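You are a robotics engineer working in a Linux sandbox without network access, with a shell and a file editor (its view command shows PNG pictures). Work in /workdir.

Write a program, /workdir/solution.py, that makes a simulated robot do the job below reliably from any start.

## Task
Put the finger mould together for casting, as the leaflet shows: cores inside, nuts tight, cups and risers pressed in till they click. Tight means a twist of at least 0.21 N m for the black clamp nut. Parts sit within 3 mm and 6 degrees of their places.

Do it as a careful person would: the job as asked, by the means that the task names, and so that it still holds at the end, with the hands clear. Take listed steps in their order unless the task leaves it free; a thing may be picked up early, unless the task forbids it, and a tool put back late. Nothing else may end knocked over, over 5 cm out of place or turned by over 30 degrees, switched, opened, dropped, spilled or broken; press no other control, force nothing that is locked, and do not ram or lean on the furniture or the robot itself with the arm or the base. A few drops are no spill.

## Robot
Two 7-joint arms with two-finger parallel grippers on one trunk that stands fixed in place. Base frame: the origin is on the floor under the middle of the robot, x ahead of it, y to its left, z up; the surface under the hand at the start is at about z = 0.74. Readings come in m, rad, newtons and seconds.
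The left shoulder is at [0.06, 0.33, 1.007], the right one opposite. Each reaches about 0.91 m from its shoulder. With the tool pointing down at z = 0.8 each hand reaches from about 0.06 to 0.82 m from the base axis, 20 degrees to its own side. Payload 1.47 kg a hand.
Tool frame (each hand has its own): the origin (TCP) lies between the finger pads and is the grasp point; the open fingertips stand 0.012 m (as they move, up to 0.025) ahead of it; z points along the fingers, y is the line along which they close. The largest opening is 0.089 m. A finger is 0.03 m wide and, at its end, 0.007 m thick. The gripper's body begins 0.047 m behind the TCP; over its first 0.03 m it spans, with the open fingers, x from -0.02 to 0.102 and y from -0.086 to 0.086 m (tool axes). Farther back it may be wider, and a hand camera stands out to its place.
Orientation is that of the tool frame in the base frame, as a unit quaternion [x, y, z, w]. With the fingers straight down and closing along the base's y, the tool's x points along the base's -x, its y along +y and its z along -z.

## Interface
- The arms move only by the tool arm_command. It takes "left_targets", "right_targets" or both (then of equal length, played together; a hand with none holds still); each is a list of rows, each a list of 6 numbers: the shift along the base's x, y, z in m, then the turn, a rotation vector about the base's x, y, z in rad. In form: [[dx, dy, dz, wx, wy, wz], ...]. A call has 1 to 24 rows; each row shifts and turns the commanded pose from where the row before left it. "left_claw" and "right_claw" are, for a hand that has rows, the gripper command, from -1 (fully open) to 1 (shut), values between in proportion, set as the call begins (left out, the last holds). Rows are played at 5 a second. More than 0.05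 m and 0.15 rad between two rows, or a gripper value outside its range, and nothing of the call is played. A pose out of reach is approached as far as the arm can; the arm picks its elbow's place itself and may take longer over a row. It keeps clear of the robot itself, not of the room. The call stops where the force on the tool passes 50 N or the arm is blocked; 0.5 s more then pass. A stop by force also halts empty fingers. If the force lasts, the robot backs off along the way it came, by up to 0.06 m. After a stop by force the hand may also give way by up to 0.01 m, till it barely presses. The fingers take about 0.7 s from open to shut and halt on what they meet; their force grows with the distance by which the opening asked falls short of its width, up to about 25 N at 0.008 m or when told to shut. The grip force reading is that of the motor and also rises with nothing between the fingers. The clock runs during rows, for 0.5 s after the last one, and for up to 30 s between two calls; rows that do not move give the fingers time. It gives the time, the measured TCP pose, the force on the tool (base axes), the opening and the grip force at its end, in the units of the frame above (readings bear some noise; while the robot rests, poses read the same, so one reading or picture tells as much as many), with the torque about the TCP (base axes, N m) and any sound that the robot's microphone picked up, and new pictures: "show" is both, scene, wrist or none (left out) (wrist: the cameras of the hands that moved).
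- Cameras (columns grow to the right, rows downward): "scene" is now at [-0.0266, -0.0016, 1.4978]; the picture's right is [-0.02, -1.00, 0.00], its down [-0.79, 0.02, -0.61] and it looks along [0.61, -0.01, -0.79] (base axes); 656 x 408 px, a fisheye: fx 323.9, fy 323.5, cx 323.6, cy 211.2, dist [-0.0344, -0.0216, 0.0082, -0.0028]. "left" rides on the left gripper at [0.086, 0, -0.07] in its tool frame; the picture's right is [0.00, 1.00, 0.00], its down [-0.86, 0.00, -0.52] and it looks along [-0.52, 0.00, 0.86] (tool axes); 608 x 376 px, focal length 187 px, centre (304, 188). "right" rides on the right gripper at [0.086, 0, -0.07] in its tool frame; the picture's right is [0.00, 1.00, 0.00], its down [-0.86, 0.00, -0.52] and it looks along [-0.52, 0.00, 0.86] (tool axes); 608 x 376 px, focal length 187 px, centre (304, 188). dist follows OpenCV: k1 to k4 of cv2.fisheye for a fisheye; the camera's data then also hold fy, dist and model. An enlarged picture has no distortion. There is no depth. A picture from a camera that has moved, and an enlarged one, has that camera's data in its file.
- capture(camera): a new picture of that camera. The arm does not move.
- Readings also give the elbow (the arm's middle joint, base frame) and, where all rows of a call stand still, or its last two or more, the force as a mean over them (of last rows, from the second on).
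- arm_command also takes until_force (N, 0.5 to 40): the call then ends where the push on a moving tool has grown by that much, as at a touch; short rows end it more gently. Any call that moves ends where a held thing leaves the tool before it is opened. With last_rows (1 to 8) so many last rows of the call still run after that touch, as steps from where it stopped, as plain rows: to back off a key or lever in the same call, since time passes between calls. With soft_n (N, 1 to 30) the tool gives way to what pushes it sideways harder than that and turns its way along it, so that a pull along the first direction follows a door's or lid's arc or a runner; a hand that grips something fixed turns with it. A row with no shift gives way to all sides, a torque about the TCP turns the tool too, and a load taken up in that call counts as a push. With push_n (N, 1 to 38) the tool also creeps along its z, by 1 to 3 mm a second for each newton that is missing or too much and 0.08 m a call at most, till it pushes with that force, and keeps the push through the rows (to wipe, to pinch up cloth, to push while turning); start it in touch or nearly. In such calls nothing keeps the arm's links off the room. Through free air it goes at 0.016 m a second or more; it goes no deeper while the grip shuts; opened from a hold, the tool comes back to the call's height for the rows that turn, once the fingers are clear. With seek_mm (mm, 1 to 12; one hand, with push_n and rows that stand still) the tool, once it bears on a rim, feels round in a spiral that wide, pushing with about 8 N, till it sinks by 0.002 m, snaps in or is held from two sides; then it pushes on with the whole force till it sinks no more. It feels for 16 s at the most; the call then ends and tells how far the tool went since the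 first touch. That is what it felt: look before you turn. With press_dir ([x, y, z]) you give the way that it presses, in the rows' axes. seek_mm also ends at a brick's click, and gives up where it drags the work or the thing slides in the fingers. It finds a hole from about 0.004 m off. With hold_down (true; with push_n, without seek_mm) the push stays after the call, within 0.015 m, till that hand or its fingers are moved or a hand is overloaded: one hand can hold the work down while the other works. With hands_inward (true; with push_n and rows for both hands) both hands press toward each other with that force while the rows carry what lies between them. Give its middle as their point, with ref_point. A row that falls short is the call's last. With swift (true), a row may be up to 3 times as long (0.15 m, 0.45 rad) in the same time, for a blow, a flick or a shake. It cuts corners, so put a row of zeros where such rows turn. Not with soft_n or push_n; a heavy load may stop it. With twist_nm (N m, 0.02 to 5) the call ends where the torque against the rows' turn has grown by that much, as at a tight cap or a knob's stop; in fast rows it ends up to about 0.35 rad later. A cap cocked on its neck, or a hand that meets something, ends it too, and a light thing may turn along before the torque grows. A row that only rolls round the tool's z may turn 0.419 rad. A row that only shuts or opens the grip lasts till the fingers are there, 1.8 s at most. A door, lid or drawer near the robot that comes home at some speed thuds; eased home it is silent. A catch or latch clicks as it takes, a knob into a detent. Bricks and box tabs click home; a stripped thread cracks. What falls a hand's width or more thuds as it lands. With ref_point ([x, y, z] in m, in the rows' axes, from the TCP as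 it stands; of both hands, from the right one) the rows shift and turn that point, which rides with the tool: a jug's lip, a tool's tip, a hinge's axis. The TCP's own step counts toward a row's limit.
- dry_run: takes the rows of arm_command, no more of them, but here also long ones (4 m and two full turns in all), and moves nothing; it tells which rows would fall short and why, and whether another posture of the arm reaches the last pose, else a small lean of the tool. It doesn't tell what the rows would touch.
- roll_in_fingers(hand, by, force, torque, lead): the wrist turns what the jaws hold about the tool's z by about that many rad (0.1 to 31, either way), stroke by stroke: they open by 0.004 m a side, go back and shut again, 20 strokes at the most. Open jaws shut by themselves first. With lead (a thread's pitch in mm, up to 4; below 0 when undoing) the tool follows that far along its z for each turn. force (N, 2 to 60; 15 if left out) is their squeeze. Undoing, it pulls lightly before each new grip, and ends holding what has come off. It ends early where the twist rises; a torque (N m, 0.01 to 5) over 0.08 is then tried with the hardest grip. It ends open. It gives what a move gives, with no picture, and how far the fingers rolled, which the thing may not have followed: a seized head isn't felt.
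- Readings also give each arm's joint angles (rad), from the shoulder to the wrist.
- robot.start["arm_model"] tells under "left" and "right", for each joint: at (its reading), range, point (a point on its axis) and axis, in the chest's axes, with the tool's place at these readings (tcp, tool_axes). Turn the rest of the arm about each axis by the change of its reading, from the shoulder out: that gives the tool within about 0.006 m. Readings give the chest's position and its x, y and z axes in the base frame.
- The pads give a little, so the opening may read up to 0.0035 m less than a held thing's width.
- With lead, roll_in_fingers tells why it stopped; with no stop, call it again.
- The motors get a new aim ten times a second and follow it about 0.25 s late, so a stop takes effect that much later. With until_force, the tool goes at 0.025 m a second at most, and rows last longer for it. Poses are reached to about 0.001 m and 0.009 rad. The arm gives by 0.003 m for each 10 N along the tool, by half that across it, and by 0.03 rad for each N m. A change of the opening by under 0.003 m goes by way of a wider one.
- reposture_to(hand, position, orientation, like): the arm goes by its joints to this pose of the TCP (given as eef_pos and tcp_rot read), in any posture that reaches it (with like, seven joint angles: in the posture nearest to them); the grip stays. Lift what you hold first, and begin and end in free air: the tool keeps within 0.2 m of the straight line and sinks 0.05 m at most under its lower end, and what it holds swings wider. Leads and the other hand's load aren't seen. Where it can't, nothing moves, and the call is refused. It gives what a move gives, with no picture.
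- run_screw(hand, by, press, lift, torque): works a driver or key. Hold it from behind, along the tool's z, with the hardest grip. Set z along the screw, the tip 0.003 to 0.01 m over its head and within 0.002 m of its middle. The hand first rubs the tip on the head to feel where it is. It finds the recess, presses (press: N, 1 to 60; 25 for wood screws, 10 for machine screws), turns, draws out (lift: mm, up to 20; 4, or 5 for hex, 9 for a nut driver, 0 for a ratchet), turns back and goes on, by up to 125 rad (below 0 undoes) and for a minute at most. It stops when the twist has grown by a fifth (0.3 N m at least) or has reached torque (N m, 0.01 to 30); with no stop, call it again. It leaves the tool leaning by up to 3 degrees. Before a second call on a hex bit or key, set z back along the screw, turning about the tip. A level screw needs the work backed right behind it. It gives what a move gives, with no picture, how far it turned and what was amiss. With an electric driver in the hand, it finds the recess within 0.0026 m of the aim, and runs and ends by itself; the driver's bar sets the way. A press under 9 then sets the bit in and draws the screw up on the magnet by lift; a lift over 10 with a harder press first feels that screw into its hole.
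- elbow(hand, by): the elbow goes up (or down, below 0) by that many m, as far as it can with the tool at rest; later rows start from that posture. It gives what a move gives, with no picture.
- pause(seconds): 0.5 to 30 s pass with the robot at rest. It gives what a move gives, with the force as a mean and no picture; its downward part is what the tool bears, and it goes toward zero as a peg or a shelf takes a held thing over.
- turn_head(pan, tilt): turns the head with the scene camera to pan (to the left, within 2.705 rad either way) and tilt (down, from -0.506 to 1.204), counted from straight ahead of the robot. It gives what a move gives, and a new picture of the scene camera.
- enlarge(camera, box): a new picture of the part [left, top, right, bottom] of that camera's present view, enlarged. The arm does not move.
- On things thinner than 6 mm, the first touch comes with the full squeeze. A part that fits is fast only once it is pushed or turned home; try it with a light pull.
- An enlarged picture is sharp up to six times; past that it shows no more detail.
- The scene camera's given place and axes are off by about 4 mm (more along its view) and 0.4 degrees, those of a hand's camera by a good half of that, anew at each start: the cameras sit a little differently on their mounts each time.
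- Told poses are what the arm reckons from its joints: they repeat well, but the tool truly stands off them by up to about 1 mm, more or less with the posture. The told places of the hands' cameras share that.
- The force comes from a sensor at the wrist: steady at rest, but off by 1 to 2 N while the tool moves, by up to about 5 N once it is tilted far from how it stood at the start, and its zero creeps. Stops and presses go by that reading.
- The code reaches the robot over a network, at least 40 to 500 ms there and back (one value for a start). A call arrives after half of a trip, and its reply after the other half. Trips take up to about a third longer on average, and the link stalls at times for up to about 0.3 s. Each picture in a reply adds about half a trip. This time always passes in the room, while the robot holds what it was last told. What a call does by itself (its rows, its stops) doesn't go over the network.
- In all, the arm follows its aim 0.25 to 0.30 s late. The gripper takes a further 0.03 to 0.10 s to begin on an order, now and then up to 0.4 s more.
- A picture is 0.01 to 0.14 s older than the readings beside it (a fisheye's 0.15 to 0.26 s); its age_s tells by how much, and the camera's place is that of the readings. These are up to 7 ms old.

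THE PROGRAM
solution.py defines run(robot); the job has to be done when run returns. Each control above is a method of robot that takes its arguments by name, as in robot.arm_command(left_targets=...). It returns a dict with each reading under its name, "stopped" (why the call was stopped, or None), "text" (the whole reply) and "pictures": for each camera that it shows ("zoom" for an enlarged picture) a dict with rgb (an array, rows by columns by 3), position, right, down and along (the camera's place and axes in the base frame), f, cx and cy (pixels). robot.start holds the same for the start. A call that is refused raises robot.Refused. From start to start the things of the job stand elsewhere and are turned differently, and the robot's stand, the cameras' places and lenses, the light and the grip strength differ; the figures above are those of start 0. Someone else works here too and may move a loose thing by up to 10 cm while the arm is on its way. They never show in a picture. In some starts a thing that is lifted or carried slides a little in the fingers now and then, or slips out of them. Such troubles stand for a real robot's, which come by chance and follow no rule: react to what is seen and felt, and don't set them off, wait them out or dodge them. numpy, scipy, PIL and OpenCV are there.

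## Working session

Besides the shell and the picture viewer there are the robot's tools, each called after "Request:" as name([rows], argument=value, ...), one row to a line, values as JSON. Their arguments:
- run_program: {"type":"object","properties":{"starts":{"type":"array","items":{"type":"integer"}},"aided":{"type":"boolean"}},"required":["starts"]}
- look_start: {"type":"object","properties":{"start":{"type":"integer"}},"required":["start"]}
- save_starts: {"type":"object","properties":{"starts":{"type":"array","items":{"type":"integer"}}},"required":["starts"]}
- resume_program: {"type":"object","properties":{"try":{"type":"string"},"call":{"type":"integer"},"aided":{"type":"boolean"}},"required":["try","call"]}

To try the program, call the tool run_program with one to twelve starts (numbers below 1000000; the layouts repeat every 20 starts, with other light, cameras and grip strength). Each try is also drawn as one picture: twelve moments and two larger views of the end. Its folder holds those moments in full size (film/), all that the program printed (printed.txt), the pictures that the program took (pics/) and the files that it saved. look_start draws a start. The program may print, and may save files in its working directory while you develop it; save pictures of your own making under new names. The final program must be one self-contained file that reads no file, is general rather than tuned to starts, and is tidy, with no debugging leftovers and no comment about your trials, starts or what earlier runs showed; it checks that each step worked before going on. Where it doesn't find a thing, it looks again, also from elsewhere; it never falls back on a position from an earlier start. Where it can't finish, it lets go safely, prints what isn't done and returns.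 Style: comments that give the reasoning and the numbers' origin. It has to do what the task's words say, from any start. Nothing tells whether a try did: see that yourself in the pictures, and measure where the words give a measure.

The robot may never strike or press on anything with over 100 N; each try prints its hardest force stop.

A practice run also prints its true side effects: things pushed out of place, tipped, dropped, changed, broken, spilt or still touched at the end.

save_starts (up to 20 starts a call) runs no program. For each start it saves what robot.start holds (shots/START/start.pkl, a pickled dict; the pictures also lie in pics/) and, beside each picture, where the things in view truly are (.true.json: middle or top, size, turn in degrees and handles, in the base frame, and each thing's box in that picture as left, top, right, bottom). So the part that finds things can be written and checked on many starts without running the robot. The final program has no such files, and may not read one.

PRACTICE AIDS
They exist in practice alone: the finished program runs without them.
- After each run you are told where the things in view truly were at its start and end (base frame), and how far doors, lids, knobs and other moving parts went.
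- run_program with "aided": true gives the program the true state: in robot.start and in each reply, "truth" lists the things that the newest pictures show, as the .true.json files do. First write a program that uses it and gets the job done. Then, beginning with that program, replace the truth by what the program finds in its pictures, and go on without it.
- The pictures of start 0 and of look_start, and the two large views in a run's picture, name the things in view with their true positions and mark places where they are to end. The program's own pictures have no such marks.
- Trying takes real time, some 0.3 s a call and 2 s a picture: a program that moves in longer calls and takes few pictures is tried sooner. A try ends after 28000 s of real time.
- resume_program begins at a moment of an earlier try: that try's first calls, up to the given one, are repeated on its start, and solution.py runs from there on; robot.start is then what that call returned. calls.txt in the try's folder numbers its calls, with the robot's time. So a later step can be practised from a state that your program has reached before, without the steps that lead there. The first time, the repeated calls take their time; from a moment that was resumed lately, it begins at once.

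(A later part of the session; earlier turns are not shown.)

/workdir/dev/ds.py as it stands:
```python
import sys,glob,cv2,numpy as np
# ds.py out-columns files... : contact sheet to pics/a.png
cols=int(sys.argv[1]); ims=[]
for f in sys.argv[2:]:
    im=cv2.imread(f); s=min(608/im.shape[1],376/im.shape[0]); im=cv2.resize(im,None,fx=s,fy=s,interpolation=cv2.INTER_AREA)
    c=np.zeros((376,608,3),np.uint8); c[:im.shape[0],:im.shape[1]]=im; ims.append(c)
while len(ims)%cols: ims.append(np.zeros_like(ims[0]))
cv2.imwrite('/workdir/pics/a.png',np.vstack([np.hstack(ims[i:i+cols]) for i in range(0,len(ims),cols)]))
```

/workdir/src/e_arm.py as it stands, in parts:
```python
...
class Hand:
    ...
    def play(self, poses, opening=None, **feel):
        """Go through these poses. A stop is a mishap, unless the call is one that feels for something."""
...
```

Request:
run_program(starts=[36,39,23,22], aided=true)

```text
start 36: the program ran to its end; ended at 2460 s after 803 calls; force stops 0; side effects: none; picture: runs/022_start36/film.png
truly, at the start (base frame, m): clamp plate middle [0.575, 0.155, 0.773], turned -90.0 degrees; orange mould half middle [0.425, 0.396, 0.748], turned -81.0 degrees; grey mould half middle [0.623, 0.412, 0.748], turned -92.0 degrees; finger core middle [0.493, -0.108, 0.764], turned -141.0 degrees; finger core middle [0.559, -0.252, 0.747], turned -138.0 degrees; finger core middle [0.564, 0.017, 0.748], turned -87.0 degrees; clamp washer middle [0.67, 0.055, 0.744], turned 157.0 degrees; steel dowel middle [0.421, 0.239, 0.758], turned 58.0 degrees; clamp washer middle [0.382, 0.044, 0.744], turned -88.0 degrees; pouring cup middle [0.683, -0.032, 0.758], turned 167.0 degrees; vent riser middle [0.657, 0.206, 0.761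], turned 82.0 degrees; pouring cup middle [0.411, -0.145, 0.767], turned -16.0 degrees; vent riser middle [0.454, 0.078, 0.761], turned 136.0 degrees; pouring cup middle [0.386, -0.207, 0.758], turned -159.0 degrees; vent riser middle [0.669, -0.219, 0.761], turned 171.0 degrees; black clamp nut middle [0.468, 0.202, 0.75], turned 131.0 degrees
truly, at the end (base frame, m): clamp plate middle [0.575, 0.155, 0.773], turned -90.0 degrees; orange mould half middle [0.575, 0.154, 0.758], turned -90.0 degrees; grey mould half middle [0.575, 0.155, 0.774], turned -90.0 degrees; finger core middle [0.566, 0.155, 0.768], turned -90.0 degrees; finger core middle [0.566, 0.121, 0.768], turned -90.0 degrees; finger core middle [0.566, 0.189, 0.768], turned -90.0 degrees; steel dowel middle [0.617, 0.099, 0.768], turned 151.0 degrees; clamp washer middle [0.575, 0.238, 0.787], turned -13.0 degrees; steel dowel middle [0.426, 0.175, 0.745], turned 141.0 degrees; clamp washer middle [0.574, 0.071, 0.786], turned -89.0 degrees; pouring cup middle [0.547, 0.155, 0.794], turned -103.0 degrees; vent riser middle [0.609, 0.189, 0.797], turned -8.0 degrees; pouring cup middle [0.547, 0.121, 0.794], turned 13.0 degrees; vent riser middle [0.609, 0.155, 0.797], turned 155.0 degrees; pouring cup middle [0.547, 0.189, 0.794], turned -115.0 degrees; vent riser middle [0.609, 0.121, 0.797], turned -115.0 degrees
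FORCED DROP orange half row 6/12 at [0.412, 0.399, 0.828]
orange half: the orange half has left the fingers
moving a nut out of the way
moving a nut out of the way
FORCED DROP nut row 25/27 at [0.514, 0.407, 0.801]
orange half: the nut has left the fingers
dowel: it isn't where it seemed to be
FORCED DROP dowel row 12/25 at [0.449, 0.06, 0.852]
dowel: the dowel has left the fingers
dowel: it isn't where it seemed to be
dowel: it isn't where it seemed to be
dowel: it isn't where it seemed to be
dowel: it isn't where it seemed to be
dowel: it isn't where it seemed to be
STEP FAILED dowel it isn't where it seemed to be
nut: no hand can get at it
nut: no hand can get at it
nut: no hand can get at it
nut: the nut didn't come tight
nut: it isn't where it seemed to be
nut: it isn't where it seemed to be
nut: it isn't where it seemed to be
STEP FAILED nut it isn't where it seemed to be
not done: 1 x dowel, 1 x nut

start 39: the program ran to its end; ended at 860 s after 369 calls; force stops 0; side effects: cast pin block was pushed out of place; picture: runs/022_start39/film.png
truly, at the start (base frame, m): clamp plate middle [0.475, 0.155, 0.773], turned -90.0 degrees; orange mould half middle [0.306, 0.427, 0.748], turned -90.0 degrees; grey mould half middle [0.505, 0.417, 0.748], turned -87.0 degrees; finger core middle [0.306, 0.279, 0.757], turned -178.0 degrees; finger core middle [0.39, -0.247, 0.752], turned -166.0 degrees; finger core middle [0.312, -0.124, 0.768], turned 93.0 degrees; steel dowel middle [0.4, 0.347, 0.758], turned -165.0 degrees; clamp washer middle [0.324, 0.29, 0.744], turned -126.0 degrees; steel dowel middle [0.577, 0.145, 0.758], turned 112.0 degrees; clamp washer middle [0.353, 0.036, 0.744], turned -78.0 degrees; pouring cup middle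 [0.587, -0.099, 0.758], turned 64.0 degrees; vent riser middle [0.269, 0.068, 0.761], turned -118.0 degrees; pouring cup middle [0.374, 0.147, 0.758], turned 20.0 degrees; vent riser middle [0.602, -0.147, 0.761], turned 98.0 degrees; pouring cup middle [0.322, -0.206, 0.758], turned -15.0 degrees; vent riser middle [0.578, -0.013, 0.761], turned 155.0 degrees
truly, at the end (base frame, m): clamp plate middle [0.338, 0.147, 0.785], turned -110.0 degrees; orange mould half middle [0.341, 0.147, 0.77], turned -110.0 degrees; grey mould half middle [0.338, 0.148, 0.786], turned -110.0 degrees; finger core middle [0.341, 0.183, 0.778], turned -110.0 degrees; finger core middle [0.318, 0.119, 0.778], turned -110.0 degrees; finger core middle [0.33, 0.151, 0.778], turned -110.0 degrees; steel dowel middle [0.358, 0.081, 0.79], turned 145.0 degrees; clamp washer middle [0.324, 0.29, 0.744], turned -126.0 degrees; steel dowel middle [0.397, 0.186, 0.79], turned 109.0 degrees; clamp washer middle [0.353, 0.036, 0.744], turned -78.0 degrees; pouring cup middle [0.587, -0.099, 0.758], turned 64.0 degrees; vent riser middle [0.248, 0.049, 0.746], turned 69.0 degrees; pouring cup middle [0.233, 0.177, 0.751], turned 53.0 degrees; vent riser middle [0.602, -0.147, 0.761], turned 98.0 degrees; pouring cup middle [0.322, -0.206, 0.758], turned -15.0 degrees; vent riser middle [0.578, -0.013, 0.761], turned 155.0 degrees
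moving a core out of the way
FORCED DROP core row 15/32 at [0.437, 0.346, 0.837]
orange half: the core has left the fingers
the grey half stopped 6.6 mm short of home
grey half: it lies 5.8 mm and 3 degrees off its place
grey half: the grey half has left the fingers
grey half: none is to be seen
grey half: none is to be seen
grey half: none is to be seen
grey half: none is to be seen
grey half: none is to be seen
STEP FAILED grey half none is to be seen
giving up: none is to be seen
not done: 1 x grey half, 2 x washer, 2 x nut, 3 x cup, 3 x riser

start 23: the program ran to its end; ended at 1514 s after 744 calls; force stops 0; side effects: cast core2 is still touched; picture: runs/022_start23/film.png
truly, at the start (base frame, m): clamp plate middle [0.525, 0.155, 0.773], turned -90.0 degrees; orange mould half middle [0.378, 0.382, 0.748], turned -82.0 degrees; grey mould half middle [0.593, 0.447, 0.748], turned -4.0 degrees; finger core middle [0.378, -0.008, 0.766], turned 43.0 degrees; finger core middle [0.41, -0.081, 0.767], turned -87.0 degrees; finger core middle [0.477, -0.223, 0.748], turned 114.0 degrees; steel dowel middle [0.34, 0.197, 0.762], turned -95.0 degrees; clamp washer middle [0.619, 0.294, 0.744], turned 154.0 degrees; steel dowel middle [0.387, 0.089, 0.758], turned 178.0 degrees; clamp washer middle [0.437, 0.074, 0.744], turned 109.0 degrees; pouring cup middle [0.665, -0.179, 0.758], turned -44.0 degrees; vent riser middle [0.664, -0.031, 0.746], turned -51.0 degrees; pouring cup middle [0.626, -0.064, 0.751], turned -85.0 degrees; vent riser middle [0.609, -0.242, 0.761], turned -37.0 degrees; pouring cup middle [0.632, 0.105, 0.758], turned 22.0 degrees; vent riser middle [0.668, -0.102, 0.761], turned 10.0 degrees
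truly, at the end (base frame, m): clamp plate middle [0.525, 0.155, 0.773], turned -90.0 degrees; orange mould half middle [0.525, 0.155, 0.758], turned -90.0 degrees; grey mould half middle [0.593, 0.447, 0.748], turned -4.0 degrees; finger core middle [0.516, 0.189, 0.768], turned -90.0 degrees; finger core middle [0.516, 0.155, 0.768], turned -90.0 degrees; finger core middle [0.407, 0.299, 0.834], turned -30.0 degrees; steel dowel middle [0.528, 0.118, 0.771], turned -178.0 degrees; clamp washer middle [0.619, 0.294, 0.744], turned 154.0 degrees; steel dowel middle [0.567, 0.099, 0.768], turned 179.0 degrees; clamp washer middle [0.437, 0.074, 0.744], turned 109.0 degrees; pouring cup middle [0.665, -0.179, 0.758], turned -44.0 degrees; vent riser middle [0.664, -0.031, 0.746], turned -51.0 degrees; pouring cup middle [0.626, -0.064, 0.751], turned -85.0 degrees; vent riser middle [0.609, -0.242, 0.761], turned -37.0 degrees; pouring cup middle [0.632, 0.105, 0.758], turned 22.0 degrees; vent riser middle [0.668, -0.102, 0.761], turned 10.0 degrees
FORCED DROP dowel row 8/14 at [0.491, 0.132, 0.836]
dowel: the dowel has left the fingers
dowel: it isn't where it seemed to be
dowel: it isn't where it seemed to be
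dowel: no hand can get at it
dowel: it isn't where it seemed to be
dowel: it isn't where it seemed to be
dowel: it isn't where it seemed to be
STEP FAILED dowel it isn't where it seemed to be
the core stopped 14.0 mm short of home
the core stopped 13.7 mm short of home
the core stopped 14.0 mm short of home
the core stopped 14.3 mm short of home
core: it wouldn't go in
the core stopped 5.7 mm short of home
the core stopped 9.4 mm short of home
the core stopped 14.4 mm short of home
the core stopped 14.6 mm short of home
core: it wouldn't go in
the core stopped 11.0 mm short of home
the core stopped 12.9 mm short of home
the core stopped 13.0 mm short of home
the core stopped 12.2 mm short of home
core: it wouldn't go in
the core stopped 13.1 mm short of home
the core stopped 14.0 mm short of home
the core stopped 13.5 mm short of home
the core stopped 14.6 mm short of home
core: it wouldn't go in
the core stopped 5.8 mm short of home
the core stopped 11.5 mm short of home
the core stopped 4.5 mm short of home
the core stopped 12.2 mm short of home
core: it wouldn't go in
the core stopped 5.0 mm short of home
the core stopped 5.3 mm short of home
the core stopped 10.9 mm short of home
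the core stopped 5.5 mm short of home
core: it wouldn't go in
the core stopped 5.9 mm short of home
the core stopped 5.6 mm short of home
the core stopped 5.6 mm short of home
the core stopped 6.0 mm short of home
core: it wouldn't go in
STEP FAILED core it wouldn't go in
grey half: row 1 steps farther than a row can; nothing moved
grey half: row 1 steps farther than a row can; nothing moved
grey half: row 1 steps farther than a row can; nothing moved
grey half: row 1 steps farther than a row can; nothing moved
grey half: row 1 steps farther than a row can; nothing moved
grey half: row 1 steps farther than a row can; nothing moved
grey half: the right hand fell short of its aim
STEP FAILED grey half the right hand fell short of its aim
giving up: the right hand fell short of its aim
a part couldn't be set down: the right hand fell short of its aim
the right hand couldn't be taken away: row 1 steps farther than a row can; nothing moved
not done: 1 x dowel, 1 x core, 1 x grey half, 2 x washer, 2 x nut, 3 x cup, 3 x riser

start 22: the program ran to its end; ended at 2538 s after 945 calls; force stops 0; side effects: none; picture: runs/022_start22/film.png
truly, at the start (base frame, m): clamp plate middle [0.427, 0.054, 0.773], turned -90.0 degrees; orange mould half middle [0.327, 0.338, 0.748], turned 90.0 degrees; grey mould half middle [0.538, 0.366, 0.748], turned 14.0 degrees; finger core middle [0.319, -0.135, 0.767], turned -90.0 degrees; finger core middle [0.313, -0.019, 0.748], turned 148.0 degrees; finger core middle [0.319, -0.245, 0.767], turned -90.0 degrees; steel dowel middle [0.539, 0.185, 0.758], turned -119.0 degrees; clamp washer middle [0.31, 0.077, 0.744], turned -173.0 degrees; steel dowel middle [0.405, 0.197, 0.758], turned -24.0 degrees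; clamp washer middle [0.219, -0.033, 0.744], turned -68.0 degrees; pouring cup middle [0.244, -0.174, 0.767], turned 146.0 degrees; vent riser middle [0.235, -0.078, 0.761], turned -69.0 degrees; pouring cup middle [0.276, -0.296, 0.758], turned -59.0 degrees; vent riser middle [0.397, -0.297, 0.761], turned -155.0 degrees; pouring cup middle [0.442, -0.318, 0.758], turned -128.0 degrees; vent riser middle [0.525, -0.262, 0.761], turned -14.0 degrees
truly, at the end (base frame, m): clamp plate middle [0.424, 0.052, 0.773], turned -89.0 degrees; orange mould half middle [0.425, 0.053, 0.758], turned -89.0 degrees; grey mould half middle [0.425, 0.053, 0.774], turned -89.0 degrees; finger core middle [0.417, 0.019, 0.768], turned -89.0 degrees; finger core middle [0.416, 0.053, 0.768], turned -89.0 degrees; finger core middle [0.416, 0.087, 0.768], turned -89.0 degrees; steel dowel middle [0.466, 0.11, 0.768], turned -102.0 degrees; clamp washer middle [0.425, -0.03, 0.786], turned -152.0 degrees; steel dowel middle [0.467, -0.002, 0.768], turned -38.0 degrees; pouring cup middle [0.397, 0.053, 0.794], turned 175.0 degrees; vent riser middle [0.458, 0.087, 0.797], turned -41.0 degrees; pouring cup middle [0.397, 0.019, 0.794], turned -56.0 degrees; vent riser middle [0.459, 0.019, 0.797], turned -110.0 degrees; pouring cup middle [0.397, 0.019, 0.816], turned -46.0 degrees; vent riser middle [0.459, 0.053, 0.798], turned 9.0 degrees; black clamp nut middle [0.425, -0.031, 0.801], turned 19.0 degrees
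FORCED DROP grey half row 10/20 at [0.367, 0.249, 0.857]
grey half: the grey half has left the fingers
grey half: no hand can get at it
the grey half stopped 24.0 mm short of home
the grey half stopped 7.1 mm short of home
the grey half stopped 13.1 mm short of home
grey half: the right hand fell short of its aim
grey half: row 1 steps farther than a row can; nothing moved
the grey half stopped 23.6 mm short of home
the washer stopped 15.6 mm short of home
the washer stopped 2.7 mm short of home
the washer stopped 2.9 mm short of home
the washer stopped 3.2 mm short of home
washer: it wouldn't go in
nut: it isn't where it seemed to be
FORCED DROP cup row 14/20 at [0.404, 0.006, 0.885]
cup: the cup has left the fingers
cup: it isn't where it seemed to be
cup: the fingers didn't close on it
cup: it isn't where it seemed to be
cup: the fingers didn't close on it
cup: the fingers didn't close on it
cup: the fingers didn't close on it
STEP FAILED cup the fingers didn't close on it
FORCED DROP riser row 15/16 at [0.458, 0.053, 0.848]
riser: the riser has left the fingers
riser: no hand can get at it
riser: no hand can get at it
riser: no hand can get at it
riser: no hand can get at it
riser: no hand can get at it
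riser: it isn't where it seemed to be
STEP FAILED riser it isn't where it seemed to be
giving up: it isn't where it seemed to be
not done: 1 x cup, 1 x riser
```

```bash
cd /workdir; cat dev/lg.sh; grep -n "FORCED\|PRINT" runs/022_start39/log.txt | cut -c1-110 | head -30
```

```text
# lg.sh run [from call] [to call]: the log, short
awk -v a=${2:-0} -v b=${3:-99999} '{n=substr($2,2)+0; if(n>=a&&n<=b)print}' runs/$1/log.txt | grep -v "force on the tool changed\|it sank and bears again.*heard None\|ADVANCE\|is in place" | sed -e 's/\(left\|right\) joints allow.*went since the first touch/seek/; s/stopped in row 2 .*//; s/  */ /g; s/\[ /[/g; s/ z \[-\?0.0, -\?0.0, -\?1.0\]//' | cut -c1-${W:-170}
18:   111 c42   PRINT moving a core out of the way
23:   139 c55    PRINT FORCED DROP core row 15/32 at [0.437, 0.346, 0.837]
24:   141 c57  PRINT orange half: the core has left the fingers
41:   248 c97   PRINT orange half is in place
52:   285 c118  PRINT dowel is in place
62:   314 c137  PRINT dowel is in place
72:   346 c156  PRINT core is in place
82:   376 c175  PRINT core is in place
92:   414 c196  PRINT core is in place
106:   454 c216   PRINT the grey half stopped 6.6 mm short of home
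116:   490 c228 PRINT grey half: it lies 5.8 mm and 3 degrees off its place
127:   563 c257 PRINT grey half: the grey half has left the fingers
136:   633 c280 PRINT grey half: none is to be seen
145:   692 c302 PRINT grey half: none is to be seen
154:   747 c324 PRINT grey half: none is to be seen
163:   800 c346 PRINT grey half: none is to be seen
172:   855 c368 PRINT grey half: none is to be seen
173:   855 c368 PRINT STEP FAILED grey half none is to be seen
174:   855 c368 PRINT giving up: none is to be seen
175:   859 c369 PRINT not done: 1 x grey half, 2 x washer, 2 x nut, 3 x cup, 3 x riser
```

View /workdir/runs/022_start39/film.png

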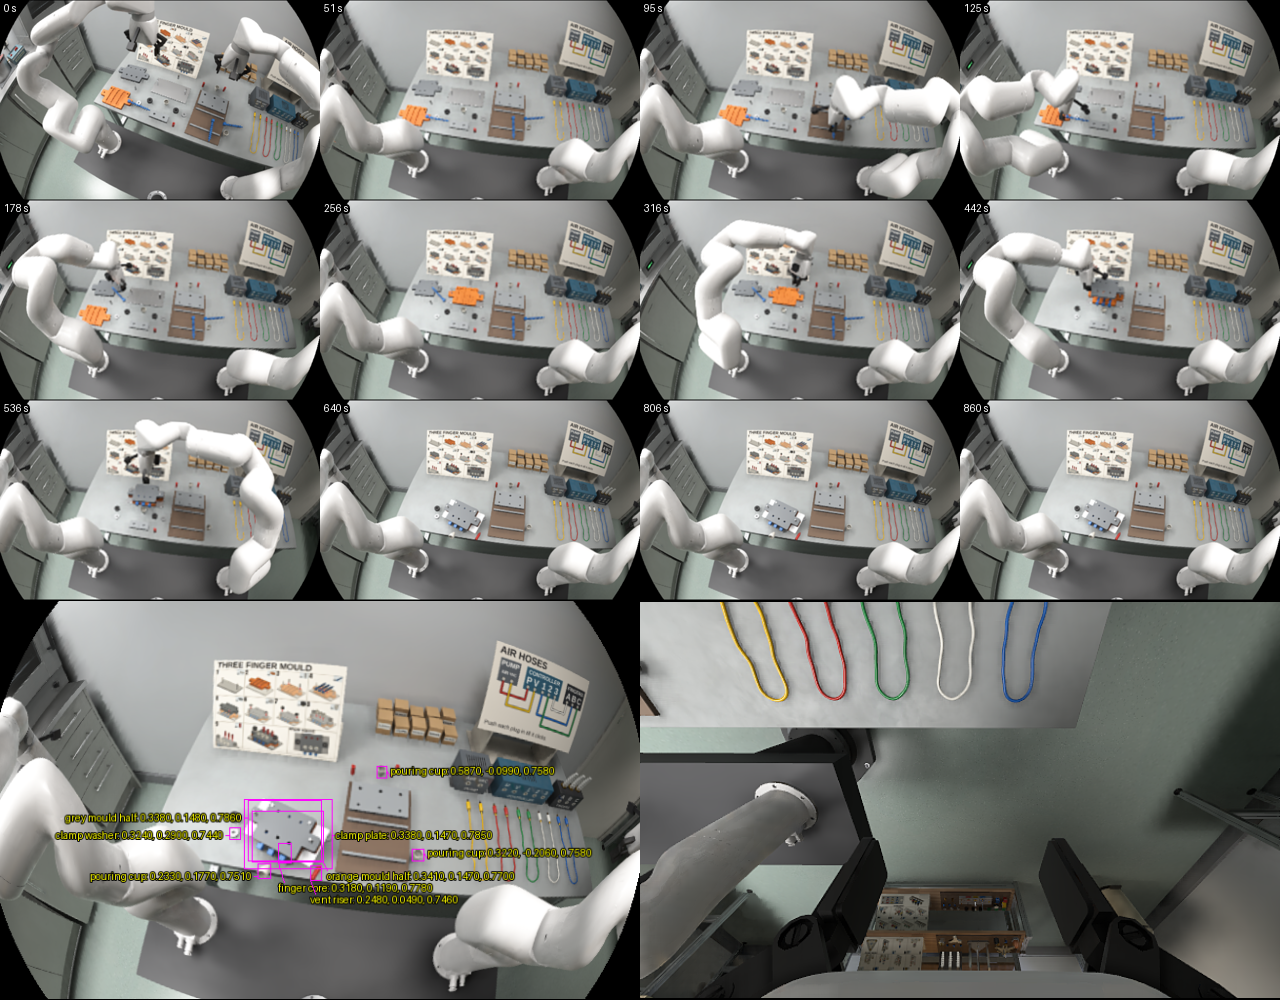

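```bash
cd /workdir; W=190 sh dev/lg.sh 022_start39 197 260 | grep -v "stock cpu"; echo; W=170 sh dev/lg.sh 022_start22 0 999 | awk '/FORCED DROP grey/{p=1} p' | grep -v "stock cpu" | head -64
```

```text
 419 c198 match orange half 0.85 [474.8 155.6 750. ] yaw -90.5 z [0.0, 0.003, 1.0] moved [0.97 0.31 -0.05] true[0.76 0.66 -0.05]
 419 c198 TAKE grey half [505.1 416.1 739.9] yaw -87.2 z [0.002, -0.0, 1.0]
 424 c202 match grey half 0.92 [505.5 417.4 740. ] yaw -87.2 z [0.002, 0.001, 1.0] moved [0.41 1.36 0.14] true[0.5 0.42 0.02]
 424 c202 seen grey half 0.92 [505.5 417.4 740. ] yaw -87.2 moved [0.41 1.36 0.12] true[0.5 0.42 0. ]
 434 c209 took left grip 1 open 0.0379 cpu 0.2
 434 c209 PUT IN cost 0.3 tool [475.5 240.6 792.3] yaw -90.5
 438 c211 match orange half 0.88 [475.2 156. 749.4] yaw -90.5 z [0.002, 0.002, 1.0] moved [0.47 0.41 -0.58] true[1.22 1.04 -0.58]
 442 c213 in hand 0.97 shift [-0.06 -0.21 0.15] turn [-8.26 4.17 2.43] open 0.0379 true[0.1 1. 0.32]
 448 c215 lower short 23.8 off [0.09 -0.16] F [-0.1 0. 0.1] M [0.16 0.04 -0.01] [0.17 0.06 0. ]
 454 c216 . seek: [-0.001, 0.0009, -0.017] 
 454 c216 PRINT the grey half stopped 6.6 mm short of home
 460 c219 match orange half 0.90 [474.6 156. 749.5] yaw -90.6 z [0.003, 0.002, 1.0] moved [-0.13 0.39 -0.53] true[0.63 1.03 -0.53]
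 463 c221 in hand 0.97 shift [0.01 -0.02 0.09] turn [-1.18 -1.24 -1.73] open 0.0379 true[0.98 0.26 -0.18]
 469 c223 lower short 23.8 off [-0.49 0.42] F [0.4 -0.5 -1.3] M [0.17 0.09 -0.01] [0.11 0.09 -0.02]
 476 c224 . seek: [-0.0003, 0.0004, -0.0181] 
 486 c225 . seek: [-0.0003, 0.0004, -0.0041] 
 490 c228 check 0.75 off [-0.17 -0.21 5.8 ] z [-0. 0.04 1. ] true[0.76 0.64 -8. ]
 490 c228 PRINT grey half: it lies 5.8 mm and 3 degrees off its place
 537 c241 match orange half 0.80 [473.8 152.8 773.9] yaw -90.3 z [0.011, 0.076, 0.997] moved [-0.84 -2.26 23.87] true[-0.08 -1.62 23.87]
 537 c241 TAKE grey half [474.6 155.1 771.8] yaw -90.5 z [-0.002, 0.045, 0.999]
 542 c245 match grey half 0.74 [474. 152.2 773.4] yaw -89.8 z [-0.003, 0.048, 0.999] moved [-0.63 -2.89 1.54] true[-0.04 -2.46 -0.66]
 542 c245 seen grey half 0.74 [474. 152.2 773.4] yaw -89.8 z [-0.003, 0.048, 0.999] moved [-0.63 -2.89 1.54] true[-0.04 -2.46 -0.66]
 554 c252 took right grip 0 open 0.0379 cpu 1.4
 554 c252 PUT IN cost 0.1 tool [473.3 67.8 792.3] yaw 89.7
 559 c256 match orange half 0.12 [479.9 165.9 750. ] yaw -98.9 moved [6.09 13.12 0.01] true[135.92 16.9 -17.99]
 563 c257 . arm_command stopped in row 7 (right hand): the held thing left the tool; the commanded pose is now the measured one heard thud
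 563 c257 PRINT grey half: the grey half has left the fingers

 420 c201 PRINT FORCED DROP grey half row 10/20 at [0.367, 0.249, 0.857]
 423 c203 PRINT grey half: the grey half has left the fingers
 465 c216 match grey half 0.98 [428.4 54. 739.8] yaw -90.0 z [-0.002, 0.0, 1.0] moved [-5.98 -0.94 -0.19] true[-1.6 -173.99 -5.19]
 465 c216 seen grey half 0.98 [428.4 54. 739.8] yaw -90.0 z [-0.002, 0.0, 1.0] moved [-5.98 -0.94 -0.19] true[-1.6 -173.99 -5.19]
 465 c216 PRINT grey half: no hand can get at it
 514 c228 match orange half 0.83 [428.1 56.5 750.2] yaw -90.0 z [-0.0, 0.001, 1.0] moved [1.23 2.99 0.16] true[0.14 1.56 0.16]
 514 c228 TAKE grey half [433.3 229.5 740. ] yaw -18.8
 521 c233 match grey half 0.93 [430.2 227.7 745.4] yaw -19.8 z [0.001, 0.066, 0.998] moved [-3.15 -1.21 5.38] true[0.18 0.27 0.38]
 521 c233 seen grey half 0.93 [430.2 227.7 745.4] yaw -19.8 z [0.001, 0.066, 0.998] moved [-3.15 -1.21 5.38] true[0.18 0.27 0.38]
 536 c241 took right grip 1 open 0.038 cpu 1.6
 536 c241 PUT IN cost 1.3 tool [428.1 141.5 792.3] yaw -90.0
 542 c243 match orange half 0.86 [428.1 56.9 749.8] yaw -89.7 z [-0.002, 0.0, 1.0] moved [-0.03 0.38 -0.22] true[0.12 1.93 -0.22]
 546 c245 in hand 0.95 shift [0.05 -0.04 0.37] turn [-4.48 -3.3 1.88] open 0.038 true[0.5 1.16 -0.11]
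 552 c247 lower short 39.9 off [0.35 0.16] F [-0.1 0.4 -1.7] M [0.13 0.01 -0.01] [0.12 -0.03 -0.02]
 558 c248 . seek: [-0.0022, -0.0016, -0.0161] 
 558 c248 PRINT the grey half stopped 24.0 mm short of home
 565 c251 match orange half 0.89 [428. 56.2 749.8] yaw -89.8 moved [-0.12 -0.37 -0.18] true[0.02 1.18 -0.18]
 569 c253 in hand 0.94 shift [-0.07 -0.02 0.14] turn [-0.19 4.31 -0.54] open 0.038 true[-0.26 1.03 0.38]
 574 c255 lower short 40.0 off [0.48 -0.07] F [-0.4 0.3 -1.9] M [0.1 0. -0.02] [0.12 -0.07 -0.01]
 581 c256 . seek: [-0.0019, -0.0013, -0.0314] 
 591 c257 . seek: [-0.0031, -0.0009, -0.0014] 
 591 c257 PRINT the grey half stopped 7.1 mm short of home
 597 c260 match orange half 0.85 [426.7 55.1 749.9] yaw -89.1 z [0.001, 0.001, 1.0] moved [-1.41 -1.47 -0.05] true[0.73 1.08 -0.05]
 601 c262 in hand 0.93 shift [0.2 0.08 -0. ] turn [5.56 -9.37 -4.47] open 0.038 true[0.09 1.14 -0.11]
 607 c264 lower short 39.8 off [-0.2 0.02] F [-0.2 0.6 -1.4] M [0.13 -0.02 -0.01] [0.1 -0.04 0. ]
 616 c265 . seek: [-0.0039, -0.0019, -0.0185] 
 620 c266 . seek: [-0.0005, 0.0, -0.0082] 
 620 c266 PRINT the grey half stopped 13.1 mm short of home
 626 c269 match orange half 0.83 [426.4 55.2 749.9] yaw -89.2 z [0.001, 0.0, 1.0] moved [-1.75 -1.33 -0.06] true[0.39 1.22 -0.06]
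 629 c270 PRINT grey half: the right hand fell short of its aim
 631 c271 SET DOWN [445. 288. 740.] yaw 60.0 cost 6.0 tool [402.5 214.4 766.3] yaw 60.0 z [0.0, 0.0, -1.0]
 633 c273 REFUSED arm_command row 1 steps farther than a row can; nothing moved
 633 c273 PRINT grey half: row 1 steps farther than a row can; nothing moved
 635 c274 SET DOWN [445. 288. 740.] yaw 60.0 cost 6.0 tool [402.5 214.4 766.3] yaw 60.0 z [0.0, 0.0, -1.0]
 643 c277 in hand 1.00 shift [-0.25 -0.11 -0.06] turn [-2.44 3.8 2.15] open 0.038 true[-0.21 0.27 0.36]
 648 c279 lower short 0.1 off [0.71 -0.36] F [-0.2 0.4 -1.1] M [-0.21 0.1 0. ] [-0.13 -0.03 0. ]
 695 c294 match orange half 0.88 [426.4 55.2 750.2] yaw -89.3 z [-0.0, 0.002, 1.0] moved [-1.77 -1.34 0.19] true[0.37 1.21 0.19]
 695 c294 TAKE grey half [445. 288. 740.] yaw 60.0
 705 c300 match grey half 0.93 [446.3 288.9 740.1] yaw 60.1 z [0.001, 0.001, 1.0] moved [1.27 0.92 0.13] true[0.27 0.92 0.13]
 705 c300 seen grey half 0.93 [446.3 288.9 740. ] yaw 60.1 moved [1.27 0.92 0. ] true[0.27 0.92 0. ]
 718 c308 took right grip 1 open 0.038 cpu 0.3
 718 c308 PUT IN cost 1.3 tool [425.4 140.2 792.3] yaw -89.3
 730 c313 match orange half 0.89 [427. 54.9 750. ] yaw -89.2 moved [0.6 -0.26 0.01] true[0.97 0.93 0.01]
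 735 c315 in hand 0.95 shift [-1.19 0.05 0.05] turn [0.64 0.06 -1.99] open 0.038 true[0.54 1.09 0.11]
 740 c317 lower short 39.9 off [-0.34 0.35] F [0.5 0. -1.7] M [0.13 0.06 0.01] [0.18 0.05 0.01]
 746 c318 . seek: [0.0001, -0.0022, -0.0163] 
 746 c318 PRINT the grey half stopped 23.6 mm short of home
 752 c321 match orange half 0.85 [426.8 54.9 749.9] yaw -89.2 moved [0.46 -0.24 -0.12] true[0.84 0.95 -0.12]
 757 c323 in hand 0.95 shift [-0.05 0.04 0.08] turn [-0.38 1.66 -0.27] open 0.038 true[0.59 1.22 -0.74]
 763 c325 lower short 23.8 off [0.02 -0.6 ] F [-0.4 -0.8 0. ] M [0.1 0.08 0.01] [0.06 0.07 -0.02]
 769 c326 . seek: [-0.0001, -0.0007, -0.024] 
 773 c329 check 0.95 off [0.14 -0.38 -0.25] z [-0. -0. 1.] true[0.37 1.19 -0. ]
 773 c329 TAKE washer [310.1 76.1 740. ] yaw 0.0
 783 c334 seen washer 0.91 [310.3 76.8 740. ] yaw -0.0 moved [0.2 0.66 0. ] true[0.3 -0.24 0.45]
 796 c342 took right grip 0 open 0.0276 cpu 0.2
 796 c342 PUT IN cost 0.3 tool [425.4 138.2 808.5] yaw 45.7
 800 c344 match grey half 0.81 [426.8 53.8 766.6] yaw -89.2 z [0.001, 0.001, 1.0] moved [0.41 -1.38 0.57] true[0.78 -0.19 0.57]
 800 c345 in hand 0.93 shift [-0.99 0.02 -0.2 ] turn [-0.69 1.86 -0.01] open 0.0276 true[0.49 -0.21 0.34]
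 806 c347 lower short 23.8 off [0.3 -0.3] F [0.3 0.2 0.1] M [-0.01 0.06 0.02] [-0.02 0.07 0.03]
 811 c348 . seek: [-0.0014, -0.0013, -0.0083] 
 811 c348 PRINT the washer stopped 15.6 mm short of home
 815 c351 match grey half 0.80 [426.6 53.9 766.4] yaw -89.2 z [0.002, 0.0, 1.0] moved [-0.15 0.07 0.45] true[0.63 -0.14 0.45]
 815 c352 in hand 0.88 shift [5.27 -0.08 -1.24] turn [-2.66 -270.75 -0.69] open 0.0272 true[0.26 0.42 -0.34]
 822 c354 lower short 23.7 off [-0.18 0.97] F [0.2 0.1 0.1] M [0. 0.06 0.03] [0. 0.04 0.03]
```

```bash
cd /workdir; grep -h "c216 \|c224 \|c225 " runs/022_start39/log.txt | cut -c1-420; grep -h "check\|lower" runs/022_start39/log.txt | cut -c1-120 | sed -n 1,14p; grep "^21[5-7]\|^22[3-6]" runs/022_start39/calls.txt | cut -c1-200; cd runs/022_start39; python3 ../../dev/ds.py 2 d0198*.jpg d0228*.jpg d0241*.jpg d0245*.jpg 2>/dev/null || (cd ../..; python3 dev/ds.py 2 runs/022_start39/d0198*.jpg runs/022_start39/d0228*.jpg runs/022_start39/d0241*.jpg runs/022_start39/d0245*match*.jpg)
```

```text
   454 c216     . arm_command stopped in row 2 (left hand): it sank and bears again, or is held from two sides; the commanded pose is now the measured one heard None
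   454 c216     . left joints allow a turn about the tool's z of: [1.571, -5.236] the left tool went since the first touch: [-0.001, 0.0009, -0.017] stopped in row 2 (left hand): it sank and bears again, or is held from two sides; the commanded pose is now the measured one
   454 c216   PRINT the grey half stopped 6.6 mm short of home
   476 c224     . arm_command stopped in row 2 (left hand): it sank and bears again, or is held from two sides; the commanded pose is now the measured one heard None
   476 c224     . left joints allow a turn about the tool's z of: [1.571, -5.236] the left tool went since the first touch: [-0.0003, 0.0004, -0.0181] stopped in row 2 (left hand): it sank and bears again, or is held from two sides; the commanded pose is now the measured one
   486 c225     . arm_command stopped in row 2 (left hand): it sank and bears again, or is held from two sides; the commanded pose is now the measured one heard None
   486 c225     . left joints allow a turn about the tool's z of: [1.571, -4.712] the left tool went since the first touch: [-0.0003, 0.0004, -0.0041] stopped in row 2 (left hand): it sank and bears again, or is held from two sides; the commanded pose is now the measured one
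   222 c93    lower short 39.8 off [0.01 0.31] F [-0.4 -0.1 -0.5] M [-0.14 -0.04  0.01] [-0.16 -0.02 -0.01]
   248 c97    check 0.95 off [-0.26 -0.01 -0.03] z [ 0. -0.  1.] true[-0.19 -1.1  -0.  ]
   282 c115   lower short 0.0 off [0.52 0.01] F [-0.1  0.3  0.5] M [-0.05  0.    0.01] [-0.04 -0.01  0.01]
   285 c118   check 1.00 off [ 0.41 -0.02 -0.05] z [ 0. -0.  1.] true[-0.61 -0.08 -0.  ]
   310 c134   lower short -0.3 off [-0.27  0.07] F [-1.6  0.7  2.7] M [-0.05 -0.03  0.04] [-0.04  0.02  0.01]
   314 c137   check 0.98 off [-0.14  0.05  0.1 ] z [ 0.02 -0.01  1.  ] true[-0.24  0.2  -0.  ]
   342 c153   lower short 0.1 off [-0.28  0.47] F [0.5 0.  0.6] M [0.01 0.02 0.01] [0.02 0.08 0.  ]
   346 c156   check 0.84 off [ 0.06 -0.08  0.  ] z [-0. -0.  1.] true[-0.37  0.13  0.2 ]
   373 c172   lower short 0.4 off [0.22 0.06] F [-0.3  0.5  0.9] M [0.01 0.   0.01] [ 0.   -0.13  0.05]
   376 c175   check 0.85 off [ 0.71 -0.26  0.12] z [-0.01 -0.01  1.  ] true[-1.39  0.23  0.2 ]
   410 c193   lower short 0.5 off [ 0.39 -0.33] F [-0.1  0.2  1.7] M [ 0.02  0.06 -0.01] [-0.02  0.01  0.01]
   414 c196   check 0.80 off [0.49 0.1  0.79] z [-0.01 -0.01  1.  ] true[-1.11  0.41  0.2 ]
   448 c215   lower short 23.8 off [ 0.09 -0.16] F [-0.1  0.   0.1] M [ 0.16  0.04 -0.01] [0.17 0.06 0.  ]
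   469 c223   lower short 23.8 off [-0.49  0.42] F [ 0.4 -0.5 -1.3] M [ 0.17  0.09 -0.01] [ 0.11  0.09 -0.02]
215 447.5 s arm_command
216 454.4 s arm_command
217 456.6 s arm_command
223 468.9 s arm_command
224 475.9 s arm_command
225 486.5 s arm_command
226 487.7 s arm_command
```

View /workdir/pics/a.png

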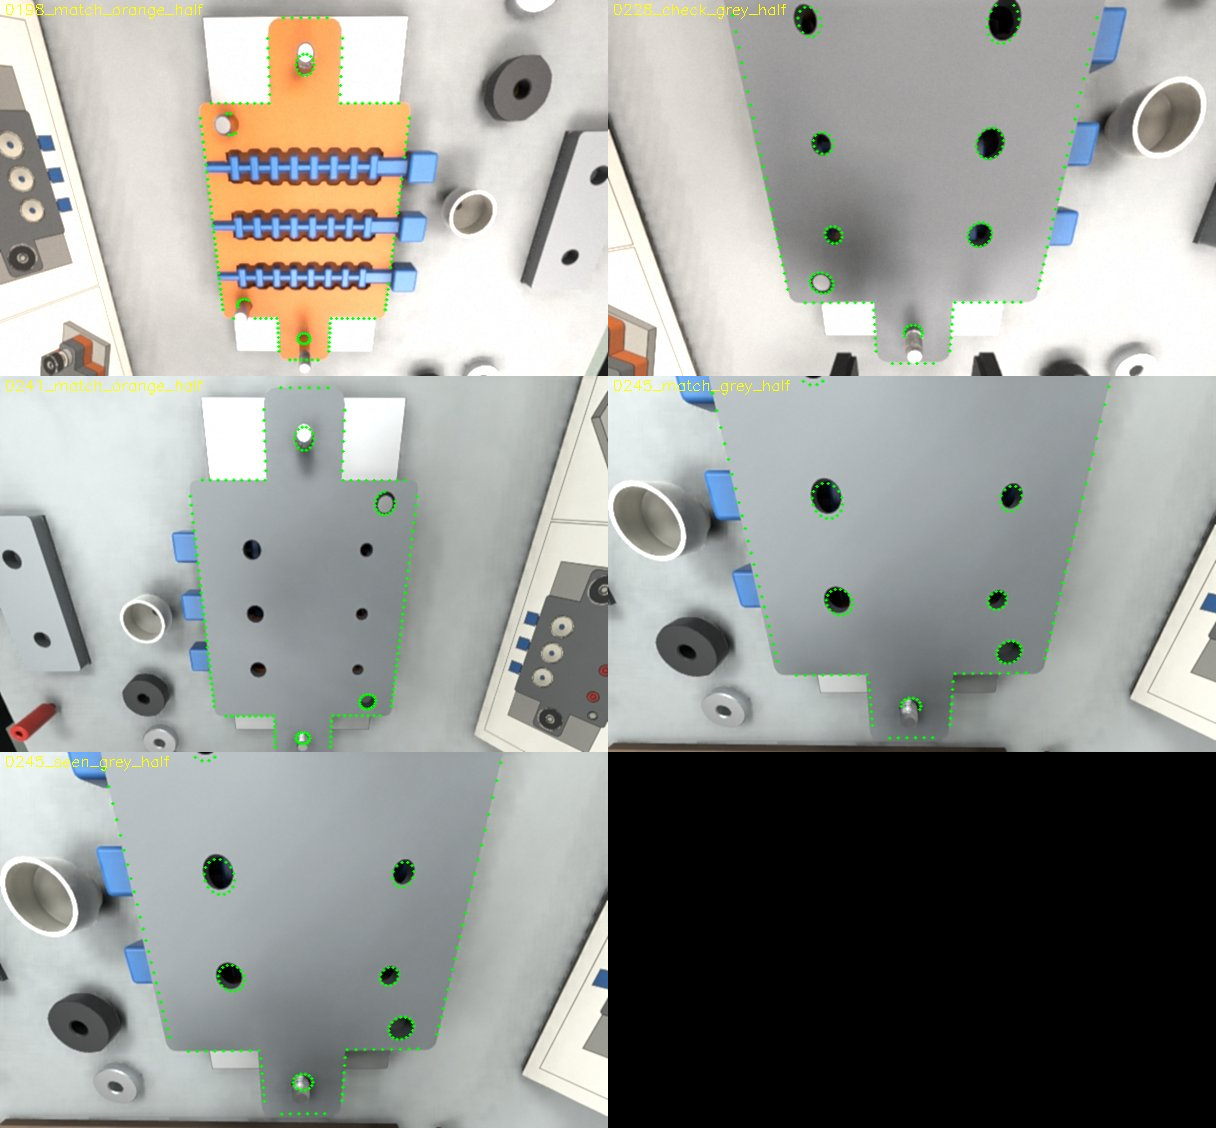

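```bash
cd /workdir
W=150 sh dev/lg.sh 022_start36 0 999 | awk '/FORCED DROP nut/{p=1} p' | grep -v "match orange\|in hand\|check \|lower short\|took\|PUT IN\|roll " | sed -e 's/stock cpu.*dowel:\([0-9.]*\).*/stock dowel \1/' | head -48
```

```text
 266 c106 PRINT FORCED DROP nut row 25/27 at [0.514, 0.407, 0.801]
 269 c108 PRINT orange half: the nut has left the fingers
 276 c118 stock cpu 22 rack:0.91 dowel block:0.83 clutter:1.00 clutter:1.00 leaflet:1.00 clamp plate:1.00 orange half:0.79 grey half:0.90 riser:0.79 r
 309 c121 match clamp plate 0.99 [574. 155. 739.9] yaw -90.0 z [0.002, -0.0, 1.0] moved [-0.07 0.27 -0.12] true[-0.94 -0.04 -0.12]
 309 c121 TAKE orange half [450.5 310.9 740. ] yaw -64.9
 314 c125 seen orange half 0.74 [445.3 310.9 740. ] yaw -67.9 moved [-5.17 0.02 0. ] true[-2.72 0.91 -5. ]
 329 c134 match clamp plate 0.89 [574.7 155.4 740.3] yaw -89.9 z [0.0, 0.002, 1.0] moved [0.75 0.48 0.3 ] true[-0.26 0.44 0.3 ]
 347 c142 TAKE dowel [280.4 322.1 744.9] yaw 89.3 z [1.0, -0.013, 0.0]
 357 c144 . dry right hand would fall short: row 7, 8, 9 (row 7: the arm would meet the other arm; short by 0.042 m and 0.105 rad; no clear posture re
 358 c146 . dry right hand would fall short: row 7, 8, 9 (row 7: the arm would meet the other arm; short by 0.042 m and 0.105 rad; no clear posture re
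 371 c151 seen dowel 0.10 [278.8 323.5 744.9] yaw -86.3 z [0.998, 0.064, 0.0] moved [-1.7 2.73 0. ] true[-139.25 92.61 -0.06]
 371 c152 find_near dowel [0.3 0.32 0.74] False
 371 c152 PRINT dowel: it isn't where it seemed to be
 383 c163 stock cpu 21 rack:0.91 dowel block:0.83 clutter:1.00 clutter:1.00 leaflet:1.00 clamp plate:1.00 orange half:1.00 grey half:0.90 riser:0.79 r
 383 c163 TAKE dowel [452.5 225.8 744.9] yaw -107.5 z [-0.954, 0.3, 0.0]
 423 c168 seen dowel 0.93 [454. 226.3 744.9] yaw -107.7 z [-0.952, 0.305, 0.0] moved [1.45 0.54 0. ] true[0.82 -0.22 -0.06]
 438 c176 SET DOWN [468. -121. 748.6] yaw -45.0 cost 10.3 tool [485. -138. 786.7] yaw -45.0 z [-0.455, 0.455, -0.766]
 443 c177 PRINT FORCED DROP dowel row 12/25 at [0.449, 0.06, 0.852]
 446 c179 PRINT dowel: the dowel has left the fingers
 454 c189 stock cpu 28 rack:0.91 dowel block:0.83 clutter:1.00 clutter:1.00 leaflet:1.00 clamp plate:1.00 orange half:1.00 grey half:0.90 riser:0.79 r
 454 c189 TAKE dowel [254.9 322.1 744.9] yaw 89.5 z [1.0, -0.008, 0.0]
 491 c191 . dry right hand would fall short: row 7, 8, 9 (row 7: the arm would meet the other arm; short by 0.043 m and 0.105 rad; no clear posture re
 493 c193 . dry right hand would fall short: row 7, 8, 9 (row 7: the arm would meet the other arm; short by 0.043 m and 0.105 rad; no clear posture re
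 507 c199 seen dowel 0.07 [272.7 323.5 740. ] yaw 0.0 moved [-0.25 1.5 13.06] true[-153.32 148.47 13. ]
 507 c200 find_near dowel [0.27 0.32 0.74] False
 507 c200 PRINT dowel: it isn't where it seemed to be
 520 c211 stock cpu 29 rack:0.91 dowel block:0.83 clutter:1.00 clutter:1.00 leaflet:1.00 clamp plate:1.00 orange half:1.00 grey half:0.90 riser:0.80 r
 520 c211 comb dowel
 560 c214 find_near dowel [0.29 0.54 0.74] True
 560 c214 TAKE dowel [692.8 107.6 740. ] yaw 0.0
 573 c218 seen dowel 0.98 [692.7 107.8 740. ] yaw 0.0 moved [-0.09 0.26 0. ] true[-1.28 -0.17 0. ]
 599 c233 comb dowel
 605 c235 find_near dowel [0.29 0.54 0.74] False
 610 c237 find_near dowel [0.47 0.54 0.74] False
 614 c239 find_near dowel [0.65 0.54 0.74] False
 621 c241 find_near dowel [0.29 0.35 0.74] False
 626 c243 find_near dowel [0.47 0.35 0.74] False
 631 c245 find_near dowel [0.65 0.35 0.74] True
 631 c245 TAKE dowel [370.2 561.1 740. ] yaw 0.0
 641 c249 seen dowel 0.14 [371.7 565.5 740. ] yaw 0.0 moved [1.48 4.43 0. ] true[-54.33 390.49 13. ]
 641 c250 find_near dowel [0.37 0.56 0.76] False
 641 c250 PRINT dowel: it isn't where it seemed to be
 648 c260 stock dowel 1.00
 648 c260 TAKE dowel [538.8 547.3 744.9] yaw -0.1 z [0.001, 1.0, 0.0]
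 689 c264 seen dowel 0.15 [532.8 552.2 744.9] yaw 173.8 z [0.109, 0.994, 0.0] moved [-4.05 4.78 0. ] true[108.72 395.13 -0.06]
 689 c265 find_near dowel [0.54 0.57 0.74] False
 689 c265 PRINT dowel: it isn't where it seemed to be
 698 c275 stock dowel 1.00
```

```bash
cd /workdir; cat > dev/crop.py <<'E'
# crop.py out-scale file:x,y[,half_mm] ... : crops of survey sketches round table points
import sys,cv2,numpy as np
ims=[]
for a in sys.argv[1:]:
    f,c=a.split(':'); c=[float(v) for v in c.split(',')]; h=int((c[2] if len(c)>2 else 90)/.55)
    im=cv2.imread(f); u,v=int((.68-c[1])/.00055),int((.84-c[0])/.00055)
    im=cv2.copyMakeBorder(im,h,h,h,h,0)[v:v+2*h,u:u+2*h]; ims.append(cv2.resize(im,(330,330),interpolation=cv2.INTER_AREA))
while len(ims)%3 and len(ims)>3: ims.append(ims[0]*0)
cv2.imwrite('pics/a.png',np.vstack([np.hstack(ims[i:i+3]) for i in range(0,len(ims),3)]))
E
ls runs/022_start23 | grep survey | tr '\n' ' '; ls runs/022_start22 | grep survey | tr '\n' ' '; R=runs/022_start36; python3 dev/crop.py $R/d0118_survey.jpg:.46,.3,150 $R/d0189_survey.jpg:.44,.17 $R/d0260_survey.jpg:.44,.17 $(ls runs/022_start23/d*survey.jpg | sed -n 2p):.54,.14 $(ls runs/022_start22/d*survey.jpg | tail -1):.45,.05  $(ls runs/022_start36/d*survey.jpg | tail -1):.55,.25,200
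```

```text
d0015_survey.jpg d0090_survey.jpg d0113_survey.jpg d0133_survey.jpg d0176_survey.jpg d0191_survey.jpg d0208_survey.jpg d0270_survey.jpg d0349_survey.jpg d0429_survey.jpg d0525_survey.jpg d0582_survey.jpg d0640_survey.jpg d0015_survey.jpg d0213_survey.jpg d0226_survey.jpg d0292_survey.jpg d0391_survey.jpg d0453_survey.jpg d0566_survey.jpg d0583_survey.jpg d0623_survey.jpg d0681_survey.jpg d0711_survey.jpg d0751_survey.jpg d0792_survey.jpg d0848_survey.jpg d0860_survey.jpg d0911_survey.jpg d0924_survey.jpg d0936_survey.jpg 
```

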